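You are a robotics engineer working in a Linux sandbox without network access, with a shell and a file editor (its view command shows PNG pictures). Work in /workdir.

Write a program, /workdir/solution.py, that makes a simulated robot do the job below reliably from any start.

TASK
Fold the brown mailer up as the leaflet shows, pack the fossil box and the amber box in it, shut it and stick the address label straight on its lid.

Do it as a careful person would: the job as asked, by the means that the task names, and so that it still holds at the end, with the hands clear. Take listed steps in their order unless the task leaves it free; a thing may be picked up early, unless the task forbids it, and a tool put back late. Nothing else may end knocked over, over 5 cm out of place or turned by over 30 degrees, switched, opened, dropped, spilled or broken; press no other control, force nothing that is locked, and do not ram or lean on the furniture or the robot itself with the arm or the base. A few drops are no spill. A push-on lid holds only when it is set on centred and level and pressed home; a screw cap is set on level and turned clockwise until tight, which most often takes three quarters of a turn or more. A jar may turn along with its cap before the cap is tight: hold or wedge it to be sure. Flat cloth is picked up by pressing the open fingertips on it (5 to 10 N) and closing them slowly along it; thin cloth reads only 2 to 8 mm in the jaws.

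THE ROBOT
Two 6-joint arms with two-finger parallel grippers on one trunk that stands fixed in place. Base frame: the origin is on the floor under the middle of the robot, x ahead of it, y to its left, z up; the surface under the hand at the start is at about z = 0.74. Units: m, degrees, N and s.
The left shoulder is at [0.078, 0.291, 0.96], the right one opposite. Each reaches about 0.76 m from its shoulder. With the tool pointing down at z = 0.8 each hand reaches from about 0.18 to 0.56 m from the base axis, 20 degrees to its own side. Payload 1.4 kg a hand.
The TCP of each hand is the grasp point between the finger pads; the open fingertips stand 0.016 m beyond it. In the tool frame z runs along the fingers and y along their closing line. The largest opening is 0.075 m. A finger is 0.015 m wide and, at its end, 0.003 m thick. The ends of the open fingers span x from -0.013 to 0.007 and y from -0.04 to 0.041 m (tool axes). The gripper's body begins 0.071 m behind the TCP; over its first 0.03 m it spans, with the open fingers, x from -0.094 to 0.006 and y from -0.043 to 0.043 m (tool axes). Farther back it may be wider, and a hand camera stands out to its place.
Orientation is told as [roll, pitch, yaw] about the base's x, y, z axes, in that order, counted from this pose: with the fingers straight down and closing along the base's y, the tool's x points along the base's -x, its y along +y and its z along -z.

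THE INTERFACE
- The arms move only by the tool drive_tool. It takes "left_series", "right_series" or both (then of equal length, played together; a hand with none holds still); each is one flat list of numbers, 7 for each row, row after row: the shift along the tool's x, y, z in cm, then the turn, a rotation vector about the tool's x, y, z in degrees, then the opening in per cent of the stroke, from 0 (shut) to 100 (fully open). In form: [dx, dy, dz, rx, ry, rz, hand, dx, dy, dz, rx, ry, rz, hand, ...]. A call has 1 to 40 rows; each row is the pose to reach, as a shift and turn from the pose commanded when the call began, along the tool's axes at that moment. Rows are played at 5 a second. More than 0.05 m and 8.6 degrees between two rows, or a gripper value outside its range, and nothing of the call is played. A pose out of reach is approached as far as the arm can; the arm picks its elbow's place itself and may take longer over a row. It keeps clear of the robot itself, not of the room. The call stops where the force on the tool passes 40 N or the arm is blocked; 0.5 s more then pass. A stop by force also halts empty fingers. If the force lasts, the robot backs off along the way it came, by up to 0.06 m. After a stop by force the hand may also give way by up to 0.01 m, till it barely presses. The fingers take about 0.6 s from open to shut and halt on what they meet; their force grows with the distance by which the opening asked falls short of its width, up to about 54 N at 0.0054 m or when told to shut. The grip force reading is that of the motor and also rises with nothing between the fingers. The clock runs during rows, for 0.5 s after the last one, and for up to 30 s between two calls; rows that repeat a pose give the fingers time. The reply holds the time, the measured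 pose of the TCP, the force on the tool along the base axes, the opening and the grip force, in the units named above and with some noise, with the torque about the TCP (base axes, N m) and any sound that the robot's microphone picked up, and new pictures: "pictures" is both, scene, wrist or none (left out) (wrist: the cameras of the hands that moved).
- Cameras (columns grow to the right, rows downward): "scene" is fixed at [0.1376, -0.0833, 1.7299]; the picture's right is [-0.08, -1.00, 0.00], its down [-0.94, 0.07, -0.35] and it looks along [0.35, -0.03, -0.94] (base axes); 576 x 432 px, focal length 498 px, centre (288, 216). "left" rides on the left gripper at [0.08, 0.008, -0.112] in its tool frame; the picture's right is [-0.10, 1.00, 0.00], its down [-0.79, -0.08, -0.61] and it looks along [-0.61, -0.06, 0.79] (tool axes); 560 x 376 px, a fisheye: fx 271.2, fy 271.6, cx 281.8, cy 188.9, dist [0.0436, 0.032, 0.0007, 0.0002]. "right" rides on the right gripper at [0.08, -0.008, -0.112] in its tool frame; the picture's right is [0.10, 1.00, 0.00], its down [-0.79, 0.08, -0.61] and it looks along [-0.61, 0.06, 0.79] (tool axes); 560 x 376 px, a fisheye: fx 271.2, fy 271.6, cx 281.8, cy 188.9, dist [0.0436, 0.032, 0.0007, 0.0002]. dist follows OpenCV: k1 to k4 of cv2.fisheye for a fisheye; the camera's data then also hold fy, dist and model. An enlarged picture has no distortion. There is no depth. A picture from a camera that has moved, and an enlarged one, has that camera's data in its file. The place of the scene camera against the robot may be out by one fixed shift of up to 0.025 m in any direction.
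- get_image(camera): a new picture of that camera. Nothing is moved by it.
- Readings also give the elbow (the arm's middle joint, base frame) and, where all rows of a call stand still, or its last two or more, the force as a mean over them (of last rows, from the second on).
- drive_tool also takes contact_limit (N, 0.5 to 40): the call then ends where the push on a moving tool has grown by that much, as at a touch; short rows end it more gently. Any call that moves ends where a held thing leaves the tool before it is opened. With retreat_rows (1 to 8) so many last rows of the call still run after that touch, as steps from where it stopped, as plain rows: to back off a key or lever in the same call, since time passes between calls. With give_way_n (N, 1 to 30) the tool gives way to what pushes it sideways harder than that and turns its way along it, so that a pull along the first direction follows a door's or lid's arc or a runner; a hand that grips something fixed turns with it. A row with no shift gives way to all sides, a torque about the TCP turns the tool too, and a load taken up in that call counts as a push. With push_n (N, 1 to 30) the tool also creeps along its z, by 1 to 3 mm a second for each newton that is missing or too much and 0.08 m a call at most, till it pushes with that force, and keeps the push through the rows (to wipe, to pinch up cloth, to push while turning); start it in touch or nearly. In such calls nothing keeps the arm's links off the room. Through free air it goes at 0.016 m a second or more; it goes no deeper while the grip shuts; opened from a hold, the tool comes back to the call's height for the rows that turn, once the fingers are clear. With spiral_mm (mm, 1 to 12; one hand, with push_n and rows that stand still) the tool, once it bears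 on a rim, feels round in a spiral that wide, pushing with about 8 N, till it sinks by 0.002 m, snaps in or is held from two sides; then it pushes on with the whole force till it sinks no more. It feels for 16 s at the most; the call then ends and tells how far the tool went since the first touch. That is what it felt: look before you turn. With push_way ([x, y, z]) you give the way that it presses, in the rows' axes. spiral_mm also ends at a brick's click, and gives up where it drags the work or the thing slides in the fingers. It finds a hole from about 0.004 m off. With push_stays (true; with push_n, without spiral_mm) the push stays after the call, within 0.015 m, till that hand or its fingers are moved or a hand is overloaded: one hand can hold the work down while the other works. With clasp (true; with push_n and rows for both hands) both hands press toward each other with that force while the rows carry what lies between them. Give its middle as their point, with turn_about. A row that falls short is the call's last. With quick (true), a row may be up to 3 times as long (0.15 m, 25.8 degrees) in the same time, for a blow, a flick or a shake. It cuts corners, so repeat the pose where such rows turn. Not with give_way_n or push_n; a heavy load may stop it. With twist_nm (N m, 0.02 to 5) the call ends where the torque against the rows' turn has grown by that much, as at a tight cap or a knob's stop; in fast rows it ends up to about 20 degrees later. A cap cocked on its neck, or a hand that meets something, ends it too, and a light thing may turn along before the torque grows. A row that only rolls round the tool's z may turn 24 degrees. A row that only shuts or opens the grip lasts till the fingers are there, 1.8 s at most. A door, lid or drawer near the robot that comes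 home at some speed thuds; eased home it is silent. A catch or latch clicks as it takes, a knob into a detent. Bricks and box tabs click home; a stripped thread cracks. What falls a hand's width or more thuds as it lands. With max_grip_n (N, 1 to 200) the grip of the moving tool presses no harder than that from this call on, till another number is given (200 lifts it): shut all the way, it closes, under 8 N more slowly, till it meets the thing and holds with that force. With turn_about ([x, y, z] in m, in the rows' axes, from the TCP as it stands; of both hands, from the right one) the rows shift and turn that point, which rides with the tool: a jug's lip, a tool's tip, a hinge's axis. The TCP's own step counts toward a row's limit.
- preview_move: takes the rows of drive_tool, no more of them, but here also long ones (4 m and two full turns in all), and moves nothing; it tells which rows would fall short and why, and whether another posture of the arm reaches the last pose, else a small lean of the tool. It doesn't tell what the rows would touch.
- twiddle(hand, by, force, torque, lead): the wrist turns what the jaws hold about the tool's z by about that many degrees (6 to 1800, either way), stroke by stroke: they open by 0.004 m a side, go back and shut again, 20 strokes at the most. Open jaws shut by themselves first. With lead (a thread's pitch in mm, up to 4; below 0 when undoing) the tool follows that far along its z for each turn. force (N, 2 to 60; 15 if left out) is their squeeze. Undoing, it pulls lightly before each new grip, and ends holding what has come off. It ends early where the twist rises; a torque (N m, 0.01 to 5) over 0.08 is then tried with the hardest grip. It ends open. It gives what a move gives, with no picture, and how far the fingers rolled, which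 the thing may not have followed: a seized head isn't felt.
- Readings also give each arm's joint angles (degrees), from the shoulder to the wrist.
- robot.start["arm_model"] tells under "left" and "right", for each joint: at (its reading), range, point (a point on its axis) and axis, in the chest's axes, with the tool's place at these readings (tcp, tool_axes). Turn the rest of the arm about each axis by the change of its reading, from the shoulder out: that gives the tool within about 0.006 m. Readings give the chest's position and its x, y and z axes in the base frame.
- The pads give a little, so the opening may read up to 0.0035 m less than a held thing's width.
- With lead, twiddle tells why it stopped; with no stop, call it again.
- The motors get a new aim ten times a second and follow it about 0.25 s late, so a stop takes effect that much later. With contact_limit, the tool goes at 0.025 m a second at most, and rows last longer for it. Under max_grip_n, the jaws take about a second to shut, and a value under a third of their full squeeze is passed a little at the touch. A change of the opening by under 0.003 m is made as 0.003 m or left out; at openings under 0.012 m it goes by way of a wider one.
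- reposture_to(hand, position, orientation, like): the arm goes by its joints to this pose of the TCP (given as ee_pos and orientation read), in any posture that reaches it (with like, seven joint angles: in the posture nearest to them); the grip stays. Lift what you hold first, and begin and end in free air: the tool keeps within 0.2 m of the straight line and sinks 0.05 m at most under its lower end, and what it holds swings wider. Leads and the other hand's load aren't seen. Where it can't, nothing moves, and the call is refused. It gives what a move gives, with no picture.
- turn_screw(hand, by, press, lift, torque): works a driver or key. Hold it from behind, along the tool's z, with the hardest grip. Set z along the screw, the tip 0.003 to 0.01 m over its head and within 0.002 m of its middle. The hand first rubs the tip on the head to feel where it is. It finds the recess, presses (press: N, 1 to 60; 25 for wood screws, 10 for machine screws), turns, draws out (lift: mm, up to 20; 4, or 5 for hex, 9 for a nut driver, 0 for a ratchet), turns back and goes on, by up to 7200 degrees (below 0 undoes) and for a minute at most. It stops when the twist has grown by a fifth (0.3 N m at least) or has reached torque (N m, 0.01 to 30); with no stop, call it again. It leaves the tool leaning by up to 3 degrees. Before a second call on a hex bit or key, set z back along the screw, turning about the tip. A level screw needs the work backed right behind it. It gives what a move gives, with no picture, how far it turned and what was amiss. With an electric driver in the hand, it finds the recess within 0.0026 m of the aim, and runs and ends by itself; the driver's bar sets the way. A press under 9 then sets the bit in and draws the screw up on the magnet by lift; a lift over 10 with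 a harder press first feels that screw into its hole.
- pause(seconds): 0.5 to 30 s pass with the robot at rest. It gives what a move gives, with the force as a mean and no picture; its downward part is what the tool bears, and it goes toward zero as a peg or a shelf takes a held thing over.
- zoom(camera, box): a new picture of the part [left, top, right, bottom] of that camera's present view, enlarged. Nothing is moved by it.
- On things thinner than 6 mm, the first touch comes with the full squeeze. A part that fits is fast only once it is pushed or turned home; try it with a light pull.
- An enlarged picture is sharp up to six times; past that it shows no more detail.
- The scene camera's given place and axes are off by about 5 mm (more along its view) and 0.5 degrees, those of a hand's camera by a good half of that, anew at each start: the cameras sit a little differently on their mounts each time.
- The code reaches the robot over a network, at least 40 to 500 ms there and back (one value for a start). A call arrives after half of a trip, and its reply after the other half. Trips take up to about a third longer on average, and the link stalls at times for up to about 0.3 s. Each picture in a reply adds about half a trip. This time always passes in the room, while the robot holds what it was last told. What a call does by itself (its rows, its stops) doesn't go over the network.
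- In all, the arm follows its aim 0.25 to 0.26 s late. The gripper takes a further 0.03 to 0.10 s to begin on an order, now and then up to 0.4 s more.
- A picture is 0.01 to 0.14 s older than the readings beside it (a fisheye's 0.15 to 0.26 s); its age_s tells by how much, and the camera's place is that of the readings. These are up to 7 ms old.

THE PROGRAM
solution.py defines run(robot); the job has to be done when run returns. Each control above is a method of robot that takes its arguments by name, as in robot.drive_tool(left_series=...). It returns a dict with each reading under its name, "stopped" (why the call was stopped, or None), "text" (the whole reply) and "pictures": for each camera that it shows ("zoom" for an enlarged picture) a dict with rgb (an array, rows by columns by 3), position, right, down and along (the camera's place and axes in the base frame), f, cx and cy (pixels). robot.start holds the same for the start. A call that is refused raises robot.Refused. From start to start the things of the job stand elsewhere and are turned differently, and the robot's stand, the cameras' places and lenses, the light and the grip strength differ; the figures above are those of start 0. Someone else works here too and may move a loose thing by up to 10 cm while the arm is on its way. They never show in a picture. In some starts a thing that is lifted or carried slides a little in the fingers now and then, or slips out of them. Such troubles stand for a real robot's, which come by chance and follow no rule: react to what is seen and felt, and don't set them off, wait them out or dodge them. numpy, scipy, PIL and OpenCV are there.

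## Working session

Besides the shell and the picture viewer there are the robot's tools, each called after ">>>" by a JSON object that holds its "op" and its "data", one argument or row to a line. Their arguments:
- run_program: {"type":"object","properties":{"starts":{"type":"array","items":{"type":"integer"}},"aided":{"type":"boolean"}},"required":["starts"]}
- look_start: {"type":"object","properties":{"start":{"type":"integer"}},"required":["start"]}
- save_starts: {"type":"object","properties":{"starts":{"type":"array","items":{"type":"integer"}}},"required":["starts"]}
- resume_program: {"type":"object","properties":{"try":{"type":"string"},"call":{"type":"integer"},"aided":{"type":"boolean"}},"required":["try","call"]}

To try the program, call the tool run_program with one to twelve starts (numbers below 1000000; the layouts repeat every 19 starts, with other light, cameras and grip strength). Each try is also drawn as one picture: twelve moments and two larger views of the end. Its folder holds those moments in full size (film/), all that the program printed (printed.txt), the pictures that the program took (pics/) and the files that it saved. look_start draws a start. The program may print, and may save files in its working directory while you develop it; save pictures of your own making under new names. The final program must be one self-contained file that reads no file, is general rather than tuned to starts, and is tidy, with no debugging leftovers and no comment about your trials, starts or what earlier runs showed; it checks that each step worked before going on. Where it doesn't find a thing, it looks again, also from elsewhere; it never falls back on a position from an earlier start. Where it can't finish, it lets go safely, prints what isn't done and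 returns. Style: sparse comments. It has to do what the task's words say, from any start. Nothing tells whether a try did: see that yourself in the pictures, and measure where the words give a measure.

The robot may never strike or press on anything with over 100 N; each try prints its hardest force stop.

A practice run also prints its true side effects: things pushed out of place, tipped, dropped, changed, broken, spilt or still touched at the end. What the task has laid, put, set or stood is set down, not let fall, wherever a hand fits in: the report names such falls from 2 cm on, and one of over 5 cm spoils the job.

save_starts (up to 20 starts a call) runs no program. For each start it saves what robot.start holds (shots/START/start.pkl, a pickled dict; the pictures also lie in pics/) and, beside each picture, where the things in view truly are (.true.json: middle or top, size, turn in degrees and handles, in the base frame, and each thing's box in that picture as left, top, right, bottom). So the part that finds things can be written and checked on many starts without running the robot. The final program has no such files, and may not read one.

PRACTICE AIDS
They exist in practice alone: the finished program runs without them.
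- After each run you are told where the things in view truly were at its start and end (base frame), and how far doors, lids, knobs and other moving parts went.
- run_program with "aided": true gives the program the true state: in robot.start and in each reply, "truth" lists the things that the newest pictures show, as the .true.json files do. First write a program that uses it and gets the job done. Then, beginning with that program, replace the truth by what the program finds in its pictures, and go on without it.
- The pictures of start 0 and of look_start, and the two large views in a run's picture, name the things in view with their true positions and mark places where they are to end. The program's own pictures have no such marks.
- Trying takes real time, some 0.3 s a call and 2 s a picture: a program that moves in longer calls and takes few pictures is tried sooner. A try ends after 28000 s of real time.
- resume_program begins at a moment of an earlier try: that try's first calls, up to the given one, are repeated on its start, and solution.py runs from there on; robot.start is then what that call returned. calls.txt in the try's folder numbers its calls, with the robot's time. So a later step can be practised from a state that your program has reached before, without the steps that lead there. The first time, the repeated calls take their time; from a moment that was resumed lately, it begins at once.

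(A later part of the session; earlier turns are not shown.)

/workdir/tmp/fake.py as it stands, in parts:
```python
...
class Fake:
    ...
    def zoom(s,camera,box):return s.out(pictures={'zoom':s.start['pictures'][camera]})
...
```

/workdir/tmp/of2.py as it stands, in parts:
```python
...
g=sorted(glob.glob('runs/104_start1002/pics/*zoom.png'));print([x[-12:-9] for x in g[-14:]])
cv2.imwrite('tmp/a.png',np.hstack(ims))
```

>>> {"op": "run_program", "data": {
  "starts": [2061,2028,2014,2015,2016,2032],
  "aided": true
}}

```text
start 2061: the program ran to its end; ended at 62 s after 46 calls; force stops 0; side effects: swap label is still touched; picture: runs/113_start2061/film.png
truly, at the start (base frame, m): brown mailer middle [0.462, 0.128, 0.741], turned -85.0 degrees; fossil box middle [0.604, 0.326, 0.753], turned -169.0 degrees; brown mailer inside top [0.466, 0.129, 0.743], turned -85.0 degrees; amber box middle [0.586, 0.42, 0.753], turned -169.0 degrees; address label middle [0.502, -0.253, 0.815], turned -50.0 degrees; brown mailer right front ear middle [0.388, 0.016, 0.741], turned to -0.0 degrees (shut 90.0, open 0.0); brown mailer front wall middle [0.379, 0.122, 0.741], turned to 0.0 degrees (shut 90.0, open 0.0); brown mailer right wall top middle [0.474, -0.019, 0.741], turned to 0.0 degrees (shut 90.0, open 0.0); brown mailer right outer wall middle [0.471, 0.013, 0.741], turned to -0.0 degrees (shut 90.0, open 0.0); brown mailer right inner wall middle [0.476, -0.052, 0.741], turned to 0.0 degrees (shut 90.0, open 0.0); brown mailer left front ear middle [0.371, 0.228, 0.741], turned to -0.0 degrees (shut 90.0, open 0.0); brown mailer right back ear middle [0.552, 0.029, 0.741], turned to 0.0 degrees (shut 90.0, open 0.0); label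 feeder middle [0.537, -0.224, 0.777], turned -50.0 degrees; brown mailer back wall middle [0.545, 0.135, 0.741], turned to -0.0 degrees (shut 90.0, open 0.0); brown mailer left inner wall middle [0.447, 0.308, 0.741], turned to 0.0 degrees (shut 90.0, open 0.0); brown mailer left outer wall middle [0.452, 0.244, 0.741], turned to -0.0 degrees (shut 90.0, open 0.0)
truly, at the end (base frame, m): brown mailer middle [0.462, 0.128, 0.741], turned -85.0 degrees; fossil box middle [0.604, 0.326, 0.753], turned -169.0 degrees; brown mailer inside top [0.466, 0.129, 0.743], turned -85.0 degrees; amber box middle [0.586, 0.42, 0.753], turned -169.0 degrees; address label middle [0.506, -0.254, 0.903], turned -51.0 degrees; label feeder middle [0.537, -0.224, 0.777], turned -50.0 degrees; brown mailer right inner wall middle [0.476, -0.052, 0.741], turned to 0.0 degrees (shut 90.0, open 0.0); brown mailer right wall top middle [0.474, -0.019, 0.741], turned to 0.0 degrees (shut 90.0, open 0.0); yellow t-shirt middle [0.706, -0.475, 0.785], its own corners (two of the hem, then the upper outer ends) [[0.704, -0.538, 0.747], [0.701, -0.486, 0.746], [0.802, -0.419, 0.746], [0.623, -0.524, 0.746]], the middle of its top edge [0.73, -0.422, 0.761], 16% lying open; brown mailer right outer wall middle [0.471, 0.013, 0.741], turned to -0.0 degrees (shut 90.0, open 0.0); washing trug middle [0.71, -0.477, 0.775], turned -90.0 degrees; brown mailer right front ear middle [0.388, 0.016, 0.741], turned to -0.0 degrees (shut 90.0, open 0.0); brown mailer right back ear middle [0.552, 0.029, 0.741], turned to 0.0 degrees (shut 90.0, open 0.0); brown mailer left inner wall middle [0.447, 0.308, 0.741], turned to 0.0 degrees (shut 90.0, open 0.0); brown mailer right lid wing middle [0.635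, 0.046, 0.741], turned to 0.0 degrees (shut 90.0, open 0.0); brown mailer left front ear middle [0.371, 0.228, 0.741], turned to -0.0 degrees (shut 90.0, open 0.0)
truly, parts that move: brown mailer right front ear turns from 90 (shut) to 0 (open) degrees: -0 at the start, -0 to -0 on the way, -0 at the end; brown mailer front wall turns from 90 (shut) to 0 (open) degrees: 0 at the start, 0 to 0 on the way, 0 at the end; brown mailer right wall top turns from 90 (shut) to 0 (open) degrees: 0 at the start, 0 to 0 on the way, 0 at the end; brown mailer right outer wall turns from 90 (shut) to 0 (open) degrees: -0 at the start, -0 to -0 on the way, -0 at the end; brown mailer right inner wall turns from 90 (shut) to 0 (open) degrees: 0 at the start, 0 to 0 on the way, 0 at the end; brown mailer left front ear turns from 90 (shut) to 0 (open) degrees: -0 at the start, -0 to -0 on the way, -0 at the end; brown mailer right back ear turns from 90 (shut) to 0 (open) degrees: 0 at the start, 0 to 0 on the way, 0 at the end; brown mailer back wall turns from 90 (shut) to 0 (open) degrees: -0 at the start, -0 to -0 on the way, -0 at the end

start 2028: the program ran to its end; ended at 53 s after 46 calls; force stops 0; side effects: swap label is still touched; picture: runs/113_start2028/film.png
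truly, at the start (base frame, m): brown mailer middle [0.35, -0.08, 0.741], turned -81.0 degrees; fossil box middle [0.437, 0.269, 0.753], turned -97.0 degrees; brown mailer inside top [0.354, -0.08, 0.743], turned -81.0 degrees; amber box middle [0.341, 0.281, 0.753], turned -97.0 degrees; address label middle [0.481, -0.313, 0.815], turned -114.0 degrees; brown mailer left inner wall middle [0.321, 0.098, 0.741], turned to 0.0 degrees (shut 90.0, open 0.0); brown mailer left wall top middle [0.327, 0.066, 0.741], turned to 0.0 degrees (shut 90.0, open 0.0); brown mailer left outer wall middle [0.332, 0.034, 0.741], turned to -0.0 degrees (shut 90.0, open 0.0); brown mailer left front ear middle [0.252, 0.012, 0.741], turned to -0.0 degrees (shut 90.0, open 0.0); brown mailer front wall middle [0.268, -0.093, 0.741], turned to 0.0 degrees (shut 90.0, open 0.0); brown mailer left back ear middle [0.414, 0.038, 0.741], turned to 0.0 degrees (shut 90.0, open 0.0); swap tray middle [0.389, 0.275, 0.746], turned -97.0 degrees; brown mailer right front ear middle [0.286, -0.198, 0.741], turned to -0.0 degrees (shut 90.0, open 0.0); brown mailer left lid wing middle [0.499, 0.041, 0.741], turned to 0.0 degrees (shut 90.0, open 0.0); brown mailer right outer wall middle [0.368, -0.194, 0.741], turned to -0.0 degrees (shut 90.0, open 0.0); brown mailer back wall middle [0.433, -0.067, 0.741], turned to -0.0 degrees (shut 90.0, open 0.0)
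truly, at the end (base frame, m): brown mailer middle [0.35, -0.08, 0.741], turned -81.0 degrees; fossil box middle [0.437, 0.269, 0.753], turned -97.0 degrees; brown mailer inside top [0.354, -0.08, 0.743], turned -81.0 degrees; amber box middle [0.341, 0.281, 0.753], turned -97.0 degrees; address label middle [0.486, -0.314, 0.906], turned -114.0 degrees; label feeder middle [0.522, -0.332, 0.777], turned -114.0 degrees; brown mailer right inner wall middle [0.378, -0.259, 0.741], turned to 0.0 degrees (shut 90.0, open 0.0); brown mailer right wall top middle [0.373, -0.227, 0.741], turned to 0.0 degrees (shut 90.0, open 0.0); brown mailer right back ear middle [0.448, -0.172, 0.741], turned to 0.0 degrees (shut 90.0, open 0.0); brown mailer right outer wall middle [0.368, -0.194, 0.741], turned to -0.0 degrees (shut 90.0, open 0.0); brown mailer right lid wing middle [0.529, -0.149, 0.741], turned to 0.0 degrees (shut 90.0, open 0.0); brown mailer right front ear middle [0.286, -0.198, 0.741], turned to -0.0 degrees (shut 90.0, open 0.0); brown mailer back wall middle [0.433, -0.067, 0.741], turned to -0.0 degrees (shut 90.0, open 0.0); brown mailer lid middle [0.513, -0.054, 0.741], turned to -0.0 degrees (shut 90.0, open 0.0); brown mailer front wall middle [0.268, -0.093, 0.741], turned to 0.0 degrees (shut 90.0, open 0.0); brown mailer tuck flap middle [0.59, -0.042, 0.741], turned to -0.0 degrees (shut 90.0, open 0.0)
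truly, parts that move: brown mailer left inner wall turns from 90 (shut) to 0 (open) degrees: 0 at the start, 0 to 0 on the way, 0 at the end; brown mailer left wall top turns from 90 (shut) to 0 (open) degrees: 0 at the start, 0 to 0 on the way, 0 at the end; brown mailer left outer wall turns from 90 (shut) to 0 (open) degrees: -0 at the start, -0 to -0 on the way, -0 at the end; brown mailer left front ear turns from 90 (shut) to 0 (open) degrees: -0 at the start, -0 to -0 on the way, -0 at the end; brown mailer front wall turns from 90 (shut) to 0 (open) degrees: 0 at the start, 0 to 0 on the way, 0 at the end; brown mailer left back ear turns from 90 (shut) to 0 (open) degrees: 0 at the start, 0 to 0 on the way, 0 at the end; brown mailer right front ear turns from 90 (shut) to 0 (open) degrees: -0 at the start, -0 to -0 on the way, -0 at the end; brown mailer left lid wing turns from 90 (shut) to 0 (open) degrees: 0 at the start, 0 to 0 on the way, 0 at the end

start 2014: the program ran to its end; ended at 60 s after 46 calls; force stops 0; side effects: swap label is still touched; picture: runs/113_start2014/film.png
truly, at the start (base frame, m): brown mailer middle [0.432, -0.033, 0.741], turned -110.0 degrees; fossil box middle [0.532, 0.252, 0.753], turned -103.0 degrees; brown mailer inside top [0.436, -0.034, 0.743], turned -110.0 degrees; amber box middle [0.438, 0.273, 0.753], turned -103.0 degrees; address label middle [0.471, -0.367, 0.815], turned -55.0 degrees; brown mailer right front ear middle [0.319, -0.105, 0.741], turned to -0.0 degrees (shut 90.0, open 0.0); brown mailer left front ear middle [0.39, 0.095, 0.741], turned to -0.0 degrees (shut 90.0, open 0.0); brown mailer front wall middle [0.354, -0.005, 0.741], turned to 0.0 degrees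 (shut 90.0, open 0.0); brown mailer right outer wall middle [0.394, -0.141, 0.741], turned to -0.0 degrees (shut 90.0, open 0.0); brown mailer right wall top middle [0.383, -0.172, 0.741], turned to 0.0 degrees (shut 90.0, open 0.0); brown mailer right inner wall middle [0.372, -0.203, 0.741], turned to 0.0 degrees (shut 90.0, open 0.0); brown mailer left outer wall middle [0.471, 0.076, 0.741], turned to -0.0 degrees (shut 90.0, open 0.0); brown mailer left wall top middle [0.482, 0.107, 0.741], turned to 0.0 degrees (shut 90.0, open 0.0); brown mailer left inner wall middle [0.493, 0.138, 0.741], turned to 0.0 degrees (shut 90.0, open 0.0); brown mailer right back ear middle [0.474, -0.16, 0.741], turned to 0.0 degrees (shut 90.0, open 0.0); swap tray middle [0.485, 0.262, 0.746], turned -103.0 degrees
truly, at the end (base frame, m): brown mailer middle [0.432, -0.033, 0.741], turned -110.0 degrees; fossil box middle [0.532, 0.252, 0.753], turned -103.0 degrees; brown mailer inside top [0.436, -0.034, 0.743], turned -110.0 degrees; amber box middle [0.438, 0.273, 0.753], turned -103.0 degrees; address label middle [0.472, -0.367, 0.9], turned -55.0 degrees; label feeder middle [0.508, -0.341, 0.777], turned -55.0 degrees; brown mailer right inner wall middle [0.372, -0.203, 0.741], turned to 0.0 degrees (shut 90.0, open 0.0); brown mailer right wall top middle [0.383, -0.172, 0.741], turned to 0.0 degrees (shut 90.0, open 0.0); brown mailer right back ear middle [0.474, -0.16, 0.741], turned to 0.0 degrees (shut 90.0, open 0.0); brown mailer right lid wing middle [0.557, -0.179, 0.741], turned to 0.0 degrees (shut 90.0, open 0.0); brown mailer right outer wall middle [0.394, -0.141, 0.741], turned to -0.0 degrees (shut 90.0, open 0.0); yellow t-shirt middle [0.656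, -0.575, 0.785], its own corners (two of the hem, then the upper outer ends) [[0.654, -0.638, 0.747], [0.651, -0.586, 0.746], [0.752, -0.519, 0.746], [0.573, -0.624, 0.746]], the middle of its top edge [0.68, -0.522, 0.761], 16% lying open; washing trug middle [0.66, -0.577, 0.775], turned -90.0 degrees; brown mailer right front ear middle [0.319, -0.105, 0.741], turned to -0.0 degrees (shut 90.0, open 0.0); brown mailer lid middle [0.588, -0.088, 0.741], turned to -0.0 degrees (shut 90.0, open 0.0); brown mailer back wall middle [0.511, -0.061, 0.741], turned to -0.0 degrees (shut 90.0, open 0.0)
truly, parts that move: brown mailer right front ear turns from 90 (shut) to 0 (open) degrees: -0 at the start, -0 to -0 on the way, -0 at the end; brown mailer left front ear turns from 90 (shut) to 0 (open) degrees: -0 at the start, -0 to -0 on the way, -0 at the end; brown mailer front wall turns from 90 (shut) to 0 (open) degrees: 0 at the start, 0 to 0 on the way, 0 at the end; brown mailer right outer wall turns from 90 (shut) to 0 (open) degrees: -0 at the start, -0 to -0 on the way, -0 at the end; brown mailer right wall top turns from 90 (shut) to 0 (open) degrees: 0 at the start, 0 to 0 on the way, 0 at the end; brown mailer right inner wall turns from 90 (shut) to 0 (open) degrees: 0 at the start, 0 to 0 on the way, 0 at the end; brown mailer left outer wall turns from 90 (shut) to 0 (open) degrees: -0 at the start, -0 to -0 on the way, -0 at the end; brown mailer left wall top turns from 90 (shut) to 0 (open) degrees: 0 at the start, 0 to 0 on the way, 0 at the end

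start 2015: the program ran to its end; ended at 76 s after 46 calls; force stops 0; side effects: none; picture: runs/113_start2015/film.png
truly, at the start (base frame, m): brown mailer middle [0.402, 0.004, 0.741], turned -125.0 degrees; fossil box middle [0.434, 0.348, 0.753], turned 109.0 degrees; brown mailer inside top [0.405, 0.002, 0.743], turned -125.0 degrees; amber box middle [0.525, 0.379, 0.753], turned 109.0 degrees; address label middle [0.468, -0.306, 0.815], turned -56.0 degrees; brown mailer right front ear middle [0.274, -0.035, 0.741], turned to -0.0 degrees (shut 90.0, open 0.0); brown mailer right wall top middle [0.317, -0.117, 0.741], turned to 0.0 degrees (shut 90.0, open 0.0); brown mailer right inner wall middle [0.298, -0.143, 0.741], turned to 0.0 degrees (shut 90.0, open 0.0); brown mailer right outer wall middle [0.336, -0.09, 0.741], turned to -0.0 degrees (shut 90.0, open 0.0); brown mailer left front ear middle [0.396, 0.139, 0.741], turned to -0.0 degrees (shut 90.0, open 0.0); swap tray middle [0.48, 0.363, 0.746], turned 109.0 degrees; brown mailer right back ear middle [0.408, -0.13, 0.741], turned to 0.0 degrees (shut 90.0, open 0.0); brown mailer left inner wall middle [0.506, 0.152, 0.741], turned to 0.0 degrees (shut 90.0, open 0.0); brown mailer front wall middle [0.334, 0.052, 0.741], turned to 0.0 degrees (shut 90.0, open 0.0); brown mailer left wall top middle [0.487, 0.126, 0.741], turned to 0.0 degrees (shut 90.0, open 0.0); brown mailer left outer wall middle [0.469, 0.099, 0.741], turned to -0.0 degrees (shut 90.0, open 0.0)
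truly, at the end (base frame, m): brown mailer middle [0.402, 0.004, 0.741], turned -125.0 degrees; fossil box middle [0.434, 0.348, 0.753], turned 109.0 degrees; brown mailer inside top [0.405, 0.002, 0.743], turned -125.0 degrees; amber box middle [0.525, 0.379, 0.753], turned 109.0 degrees; address label middle [0.468, -0.306, 0.815], turned -56.0 degrees; label feeder middle [0.506, -0.281, 0.777], turned -56.0 degrees; brown mailer right lid wing middle [0.482, -0.17, 0.741], turned to 0.0 degrees (shut 90.0, open 0.0); brown mailer right back ear middle [0.408, -0.13, 0.741], turned to 0.0 degrees (shut 90.0, open 0.0); brown mailer right inner wall middle [0.298, -0.143, 0.741], turned to 0.0 degrees (shut 90.0, open 0.0); yellow t-shirt middle [0.656, -0.475, 0.785], its own corners (two of the hem, then the upper outer ends) [[0.654, -0.538, 0.747], [0.651, -0.486, 0.746], [0.752, -0.419, 0.746], [0.573, -0.524, 0.746]], the middle of its top edge [0.68, -0.422, 0.761], 16% lying open; brown mailer right wall top middle [0.317, -0.117, 0.741], turned to 0.0 degrees (shut 90.0, open 0.0); brown mailer tuck flap middle [0.601, -0.136, 0.741], turned to -0.0 degrees (shut 90.0, open 0.0); brown mailer lid middle [0.537, -0.091, 0.741], turned to -0.0 degrees (shut 90.0, open 0.0); washing trug middle [0.66, -0.477, 0.775], turned -90.0 degrees; brown mailer right outer wall middle [0.336, -0.09, 0.741], turned to -0.0 degrees (shut 90.0, open 0.0); brown mailer back wall middle [0.47, -0.044, 0.741], turned to -0.0 degrees (shut 90.0, open 0.0)
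truly, parts that move: brown mailer right front ear turns from 90 (shut) to 0 (open) degrees: -0 at the start, -0 to -0 on the way, -0 at the end; brown mailer right wall top turns from 90 (shut) to 0 (open) degrees: 0 at the start, 0 to 0 on the way, 0 at the end; brown mailer right inner wall turns from 90 (shut) to 0 (open) degrees: 0 at the start, 0 to 0 on the way, 0 at the end; brown mailer right outer wall turns from 90 (shut) to 0 (open) degrees: -0 at the start, -0 to -0 on the way, -0 at the end; brown mailer left front ear turns from 90 (shut) to 0 (open) degrees: -0 at the start, -0 to -0 on the way, -0 at the end; brown mailer right back ear turns from 90 (shut) to 0 (open) degrees: 0 at the start, 0 to 0 on the way, 0 at the end; brown mailer left inner wall turns from 90 (shut) to 0 (open) degrees: 0 at the start, 0 to 0 on the way, 0 at the end; brown mailer front wall turns from 90 (shut) to 0 (open) degrees: 0 at the start, 0 to 0 on the way, 0 at the end

start 2016: the program ran to its end; ended at 72 s after 46 calls; force stops 0; side effects: swap label is still touched; picture: runs/113_start2016/film.png
truly, at the start (base frame, m): brown mailer middle [0.372, 0.057, 0.741], turned -115.0 degrees; fossil box middle [0.441, 0.336, 0.753], turned -99.0 degrees; brown mailer inside top [0.376, 0.055, 0.743], turned -115.0 degrees; amber box middle [0.346, 0.351, 0.753], turned -99.0 degrees; address label middle [0.432, -0.24, 0.815], turned -81.0 degrees; brown mailer right front ear middle [0.253, -0.005, 0.741], turned to -0.0 degrees (shut 90.0, open 0.0); brown mailer right outer wall middle [0.324, -0.048, 0.741], turned to -0.0 degrees (shut 90.0, open 0.0); brown mailer right wall top middle [0.31, -0.078, 0.741], turned to 0.0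 degrees (shut 90.0, open 0.0); brown mailer right inner wall middle [0.296, -0.107, 0.741], turned to 0.0 degrees (shut 90.0, open 0.0); brown mailer right back ear middle [0.402, -0.074, 0.741], turned to 0.0 degrees (shut 90.0, open 0.0); brown mailer front wall middle [0.297, 0.092, 0.741], turned to 0.0 degrees (shut 90.0, open 0.0); brown mailer back wall middle [0.448, 0.021, 0.741], turned to -0.0 degrees (shut 90.0, open 0.0); brown mailer left front ear middle [0.342, 0.187, 0.741], turned to -0.0 degrees (shut 90.0, open 0.0); brown mailer right lid wing middle [0.482, -0.1, 0.741], turned to 0.0 degrees (shut 90.0, open 0.0); swap tray middle [0.394, 0.343, 0.746], turned -99.0 degrees; brown mailer left wall top middle [0.435, 0.191, 0.741], turned to 0.0 degrees (shut 90.0, open 0.0)
truly, at the end (base frame, m): brown mailer middle [0.372, 0.057, 0.741], turned -115.0 degrees; fossil box middle [0.441, 0.336, 0.753], turned -99.0 degrees; brown mailer inside top [0.376, 0.055, 0.743], turned -115.0 degrees; amber box middle [0.346, 0.351, 0.753], turned -99.0 degrees; address label middle [0.438, -0.241, 0.907], turned -81.0 degrees; label feeder middle [0.477, -0.233, 0.777], turned -81.0 degrees; brown mailer right lid wing middle [0.482, -0.1, 0.741], turned to 0.0 degrees (shut 90.0, open 0.0); brown mailer right back ear middle [0.402, -0.074, 0.741], turned to 0.0 degrees (shut 90.0, open 0.0); brown mailer right inner wall middle [0.296, -0.107, 0.741], turned to 0.0 degrees (shut 90.0, open 0.0); brown mailer right wall top middle [0.31, -0.078, 0.741], turned to 0.0 degrees (shut 90.0, open 0.0); brown mailer right outer wall middle [0.324, -0.048, 0.741], turned to -0.0 degrees (shut 90.0, open 0.0); brown mailer lid middle [0.522, -0.013, 0.741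], turned to -0.0 degrees (shut 90.0, open 0.0); brown mailer back wall middle [0.448, 0.021, 0.741], turned to -0.0 degrees (shut 90.0, open 0.0); brown mailer tuck flap middle [0.593, -0.046, 0.741], turned to -0.0 degrees (shut 90.0, open 0.0); yellow t-shirt middle [0.606, -0.475, 0.785], its own corners (two of the hem, then the upper outer ends) [[0.604, -0.538, 0.747], [0.601, -0.486, 0.746], [0.702, -0.419, 0.746], [0.523, -0.524, 0.746]], the middle of its top edge [0.63, -0.422, 0.761], 16% lying open; brown mailer right front ear middle [0.253, -0.005, 0.741], turned to -0.0 degrees (shut 90.0, open 0.0)
truly, parts that move: brown mailer right front ear turns from 90 (shut) to 0 (open) degrees: -0 at the start, -0 to -0 on the way, -0 at the end; brown mailer right outer wall turns from 90 (shut) to 0 (open) degrees: -0 at the start, -0 to -0 on the way, -0 at the end; brown mailer right wall top turns from 90 (shut) to 0 (open) degrees: 0 at the start, 0 to 0 on the way, 0 at the end; brown mailer right inner wall turns from 90 (shut) to 0 (open) degrees: 0 at the start, 0 to 0 on the way, 0 at the end; brown mailer right back ear turns from 90 (shut) to 0 (open) degrees: 0 at the start, 0 to 0 on the way, 0 at the end; brown mailer front wall turns from 90 (shut) to 0 (open) degrees: 0 at the start, 0 to 0 on the way, 0 at the end; brown mailer back wall turns from 90 (shut) to 0 (open) degrees: -0 at the start, -0 to -0 on the way, -0 at the end; brown mailer left front ear turns from 90 (shut) to 0 (open) degrees: -0 at the start, -0 to -0 on the way, -0 at the end

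start 2032: the program ran to its end; ended at 54 s after 46 calls; force stops 0; side effects: swap label is still touched; picture: runs/113_start2032/film.png
truly, at the start (base frame, m): brown mailer middle [0.463, -0.018, 0.741], turned -79.0 degrees; fossil box middle [0.625, 0.304, 0.753], turned -72.0 degrees; brown mailer inside top [0.467, -0.017, 0.743], turned -79.0 degrees; amber box middle [0.534, 0.275, 0.753], turned -72.0 degrees; address label middle [0.51, -0.305, 0.815], turned -104.0 degrees; brown mailer right front ear middle [0.402, -0.138, 0.741], turned to -0.0 degrees (shut 90.0, open 0.0); brown mailer front wall middle [0.381, -0.034, 0.741], turned to 0.0 degrees (shut 90.0, open 0.0); brown mailer right outer wall middle [0.484, -0.132, 0.741], turned to -0.0 degrees (shut 90.0, open 0.0); brown mailer right wall top middle [0.49, -0.164, 0.741], turned to 0.0 degrees (shut 90.0, open 0.0); brown mailer right inner wall middle [0.497, -0.196, 0.741], turned to 0.0 degrees (shut 90.0, open 0.0); brown mailer left front ear middle [0.362, 0.071, 0.741], turned to -0.0 degrees (shut 90.0, open 0.0); brown mailer right back ear middle [0.563, -0.107, 0.741], turned to 0.0 degrees (shut 90.0, open 0.0); brown mailer left outer wall middle [0.441, 0.095, 0.741], turned to -0.0 degrees (shut 90.0, open 0.0); brown mailer back wall middle [0.545, -0.002, 0.741], turned to -0.0 degrees (shut 90.0, open 0.0); label feeder middle [0.554, -0.316, 0.777], turned -104.0 degrees; brown mailer left wall top middle [0.435, 0.128, 0.741], turned to 0.0 degrees (shut 90.0, open 0.0)
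truly, at the end (base frame, m): brown mailer middle [0.463, -0.018, 0.741], turned -79.0 degrees; fossil box middle [0.625, 0.304, 0.753], turned -72.0 degrees; brown mailer inside top [0.467, -0.017, 0.743], turned -79.0 degrees; amber box middle [0.534, 0.275, 0.753], turned -72.0 degrees; address label middle [0.512, -0.307, 0.899], turned -104.0 degrees; label feeder middle [0.554, -0.316, 0.777], turned -104.0 degrees; brown mailer right inner wall middle [0.497, -0.196, 0.741], turned to 0.0 degrees (shut 90.0, open 0.0); brown mailer right wall top middle [0.49, -0.164, 0.741], turned to 0.0 degrees (shut 90.0, open 0.0); brown mailer right outer wall middle [0.484, -0.132, 0.741], turned to -0.0 degrees (shut 90.0, open 0.0); brown mailer right front ear middle [0.402, -0.138, 0.741], turned to -0.0 degrees (shut 90.0, open 0.0); brown mailer right back ear middle [0.563, -0.107, 0.741], turned to 0.0 degrees (shut 90.0, open 0.0); brown mailer right lid wing middle [0.644, -0.081, 0.741], turned to 0.0 degrees (shut 90.0, open 0.0); brown mailer front wall middle [0.381, -0.034, 0.741], turned to 0.0 degrees (shut 90.0, open 0.0); brown mailer back wall middle [0.545, -0.002, 0.741], turned to -0.0 degrees (shut 90.0, open 0.0); yellow t-shirt middle [0.706, -0.575, 0.785], its own corners (two of the hem, then the upper outer ends) [[0.704, -0.638, 0.747], [0.701, -0.586, 0.746], [0.802, -0.519, 0.746], [0.623, -0.624, 0.746]], the middle of its top edge [0.73, -0.522, 0.761], 16% lying open; brown mailer lid middle [0.625, 0.013, 0.741], turned to -0.0 degrees (shut 90.0, open 0.0)
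truly, parts that move: brown mailer right front ear turns from 90 (shut) to 0 (open) degrees: -0 at the start, -0 to -0 on the way, -0 at the end; brown mailer front wall turns from 90 (shut) to 0 (open) degrees: 0 at the start, 0 to 0 on the way, 0 at the end; brown mailer right outer wall turns from 90 (shut) to 0 (open) degrees: -0 at the start, -0 to -0 on the way, -0 at the end; brown mailer right wall top turns from 90 (shut) to 0 (open) degrees: 0 at the start, 0 to 0 on the way, 0 at the end; brown mailer right inner wall turns from 90 (shut) to 0 (open) degrees: 0 at the start, 0 to 0 on the way, 0 at the end; brown mailer left front ear turns from 90 (shut) to 0 (open) degrees: -0 at the start, -0 to -0 on the way, -0 at the end; brown mailer right back ear turns from 90 (shut) to 0 (open) degrees: 0 at the start, 0 to 0 on the way, 0 at the end; brown mailer left outer wall turns from 90 (shut) to 0 (open) degrees: -0 at the start, -0 to -0 on the way, -0 at the end
```

```bash
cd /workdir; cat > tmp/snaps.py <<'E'
import sys,cv2,numpy as np,glob,re
rows=[]
for d in sys.argv[1:]:
    ns=[int(l.split()[1]) for l in open(f'runs/{d}/log.txt') if l.startswith('snap')];fs=sorted(glob.glob(f'runs/{d}/pics/*zoom.png'))[-len(ns):]
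    im=np.hstack([cv2.resize(cv2.imread(f),(196,147),interpolation=cv2.INTER_AREA) for f in fs]);cv2.putText(im,d[-4:],(3,14),0,.5,(0,255,255),1);rows.append(im)
W=max(r.shape[1] for r in rows);cv2.imwrite('tmp/a.png',np.vstack([np.pad(r,((0,2),(0,W-r.shape[1]),(0,0))) for r in rows]))
E
python3 tmp/snaps.py 113_start{2061,2028,2014,2015,2016,2032}; for s in 2061 2028 2014 2015 2016 2032; do grep -E '^(snap|\* (layout|stop|END))' runs/113_start$s/log.txt | sed "s/  */ /g;s/{'yaw'://;s/snap [0-9]* //" | cut -c1-110; done
```

```text
* layout 9 d (0, 0, 0)
start tip [-26. -0.4 -7. ] w 59.7 label [-0. -4.5 1. ]  -50.0, 'tilt': 0} 2
60 tip [-24.6 -0.9 -2.7] w 59.7 label [-0. -4.5 3. ]  -50.0, 'tilt': 0} 2
60 tip [-23.6 -0.6 1.3] w 59.7 label [ 0.7 -5.2 5. ]  -50.0, 'tilt': 0} 2
60 tip [-22.1 -0.4 5.3] w 59.7 label [ 2.2 -5.1 8. ]  -50.0, 'tilt': 0} 1
30 tip [-21.3 -1. 7.7] w 29.6 label [ 3.6 -5. 9. ]  -50.0, 'tilt': 0} 2
16 tip [-22.9 0.4 4.9] w 15.6 label [ 0.7 -5.2 7. ]  -50.0, 'tilt': 0} 1
10 tip [-22. 0.6 6. ] w 9.4 label [ 2.2 -5.1 8. ]  -50.0, 'tilt': 0} 2
5 tip [-22. 0.2 5.8] w 4.7 label [ 2.2 -5.1 7. ]  -50.0, 'tilt': 0} 1
0 tip [-22.3 -0.4 5.2] w 0.4 label [ 1.5 -5.8 6. ]  -51.0, 'tilt': 0} 2
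peeled tip [-17.5 -1.3 99.3] w 0.4 label [ 2.4 -7.9 88. ]  -51.0, 'tilt': 34} 2
* layout 14 d (0, 0, 0)
start tip [-26.1 -1.2 -8. ] w 59.9 label [-3.2 -6. 0. ]  -114.0, 'tilt': 0} 1
60 tip [-23.9 -0.1 -1.7] w 59.9 label [-2.8 -6.9 4. ]  -114.0, 'tilt': 0} 3
60 tip [-23.9 0.4 2.1] w 59.9 label [-1.9 -6.5 5. ]  -114.0, 'tilt': 0} 1
60 tip [-22. 0.8 6.8] w 59.9 label [-1. -6.1 8. ]  -114.0, 'tilt': 0} 2
30 tip [-22. 1.3 8.2] w 30.1 label [-1. -6.1 8. ]  -114.0, 'tilt': 0} 2
16 tip [-22.3 0. 7.7] w 16.0 label [-1. -6.1 8. ]  -114.0, 'tilt': 0} 1
10 tip [-22.1 0.8 7.4] w 10.1 label [-1. -6.1 8. ]  -114.0, 'tilt': 0} 1
5 tip [-21.7 -0.1 8. ] w 4.1 label [-1. -6.1 8. ]  -114.0, 'tilt': 0} 1
0 tip [-22.2 -0. 6.7] w 0.2 label [-1.9 -6.5 6. ]  -114.0, 'tilt': 0} 1
peeled tip [-17. 0.3 101.8] w 0.2 label [ 1.7 -4.9 91. ]  -114.0, 'tilt': 34} 1
* layout 0 d (-6, 0, 0)
start tip [-32.1 -0.6 -6.9] w 60.5 label [-3.1 -4.2 0. ]  -55.0, 'tilt': 0} 1
60 tip [-31.1 0.8 -4.1] w 60.5 label [-3.1 -4.2 0. ]  -55.0, 'tilt': 0} 1
60 tip [-30.5 1.4 -0.8] w 60.5 label [-3.1 -4.2 2. ]  -55.0, 'tilt': 0} 1
60 tip [-28.5 2.3 3.1] w 60.5 label [-3.1 -4.2 4. ]  -55.0, 'tilt': 0} 2
30 tip [-26.9 -1.1 9.1] w 30.5 label [-0.9 -4.5 7. ]  -55.0, 'tilt': 0} 1
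16 tip [-27.8 -0.9 7.3] w 15.6 label [-1.7 -3.9 6. ]  -55.0, 'tilt': 0} 1
10 tip [-27.5 0.1 8.9] w 9.1 label [-1.7 -3.9 7. ]  -55.0, 'tilt': 0} 1
5 tip [-28.6 0.6 6.3] w 5.5 label [-1.7 -3.9 6. ]  -55.0, 'tilt': 0} 2
0 tip [-28. -0.6 8. ] w 0.0 label [-2.3 -4.8 6. ]  -55.0, 'tilt': 0} 1
peeled tip [-23.3 1.3 100.4] w 0.0 label [-2.3 -4.8 85. ]  -55.0, 'tilt': 34} 1
* layout 1 d (6, 0, 0)
start tip [-17.7 -3.1 -5.5] w 60.2 label [12.6 -8.1 -8. ]  -56.0, 'tilt': 5} 2
60 tip [-17.1 -2.8 -1.2] w 60.2 label [11.8 -7.6 -8. ]  -56.0, 'tilt': 3} 1
60 tip [-17. -2. 1.5] w 60.2 label [ 9.6 -7.3 -7. ]  -56.0, 'tilt': 1} 1
60 tip [-16.9 -1.5 6.6] w 60.2 label [ 6.8 -7.8 0. ]  -56.0, 'tilt': 1} 2
30 tip [-15.4 -2.9 6.5] w 30.1 label [ 6.8 -7.8 0. ]  -56.0, 'tilt': 1} 2
16 tip [-15. -2.7 6.5] w 16.3 label [ 6.8 -7.8 0. ]  -56.0, 'tilt': 0} 1
10 tip [-14.2 -1.9 6.6] w 9.9 label [ 6.8 -7.8 0. ]  -56.0, 'tilt': 0} 1
5 tip [-14.3 -1.9 6.6] w 5.4 label [ 6.8 -7.8 0. ]  -56.0, 'tilt': 0} 2
0 tip [-14.5 0.1 6.4] w 0.0 label [ 6.8 -7.8 0. ]  -56.0, 'tilt': 0} 1
peeled tip [-12.5 2.1 97.4] w 0.0 label [ 6.8 -7.8 0. ]  -56.0, 'tilt': 0} 2
* layout 2 d (0, 0, 5)
start tip [-27.2 -1.8 -4.8] w 59.8 label [-0.6 0.5 2. ]  -81.0, 'tilt': 0} 0
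60 tip [-25.7 -1.5 2.2] w 59.8 label [0.4 0.4 5. ]  -81.0, 'tilt': 0} 1
60 tip [-22.8 -0.2 8.9] w 59.8 label [ 4.5 0.8 10. ]  -81.0, 'tilt': 0} 2
60 tip [-21.9 0.3 12.3] w 59.8 label [ 6.5 0.5 12. ]  -81.0, 'tilt': 0} 2
30 tip [-19.9 0.7 14.2] w 29.8 label [ 7.5 0.3 12. ]  -81.0, 'tilt': 0} 1
16 tip [-21.8 1.9 12.6] w 15.9 label [ 5.5 0.6 11. ]  -81.0, 'tilt': 0} 1
10 tip [-21.6 1.1 10.9] w 9.7 label [ 4.5 0.8 11. ]  -81.0, 'tilt': 0} 1
5 tip [-22.5 0.5 10.7] w 5.4 label [ 4.5 0.8 10. ]  -81.0, 'tilt': 2} 1
0 tip [-23.3 0.5 9.3] w 0.1 label [ 3.4 -0.1 8. ]  -81.0, 'tilt': 5} 1
peeled tip [-18.4 -0.2 105.9] w 0.1 label [ 5.2 -1.4 92. ]  -81.0, 'tilt': 33} 1
* layout 18 d (0, 0, -4)
start tip [-24.3 -1.5 -11.5] w 60.1 label [7.4 0.9 0. ]  -104.0, 'tilt': 0} 1
60 tip [-23.5 -1.3 -7.1] w 60.1 label [7.4 0.9 1. ]  -104.0, 'tilt': 0} 1
60 tip [-23.2 -1.2 -2.7] w 60.1 label [7.4 0.9 3. ]  -104.0, 'tilt': 0} 2
60 tip [-21.3 -0.9 1.5] w 60.1 label [7.4 0.9 5. ]  -104.0, 'tilt': 0} 1
30 tip [-21.1 0.6 2.1] w 30.4 label [8.3 1.2 6. ]  -104.0, 'tilt': 0} 1
16 tip [-20.1 0.3 3.5] w 16.2 label [8.3 1.2 7. ]  -104.0, 'tilt': 0} 0
10 tip [-22.1 -0.2 0.2] w 10.2 label [7.4 0.9 5. ]  -104.0, 'tilt': 0} 1
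5 tip [-21.6 0.3 2.6] w 4.6 label [8.3 1.2 6. ]  -104.0, 'tilt': 0} 1
0 tip [-20.8 -0.2 3.4] w 0.3 label [8.3 1.2 6. ]  -104.0, 'tilt': 0} 1
peeled tip [-16.1 -1.2 97.5] w 0.3 label [ 9.8 -0.5 84. ]  -104.0, 'tilt': 34} 2
```

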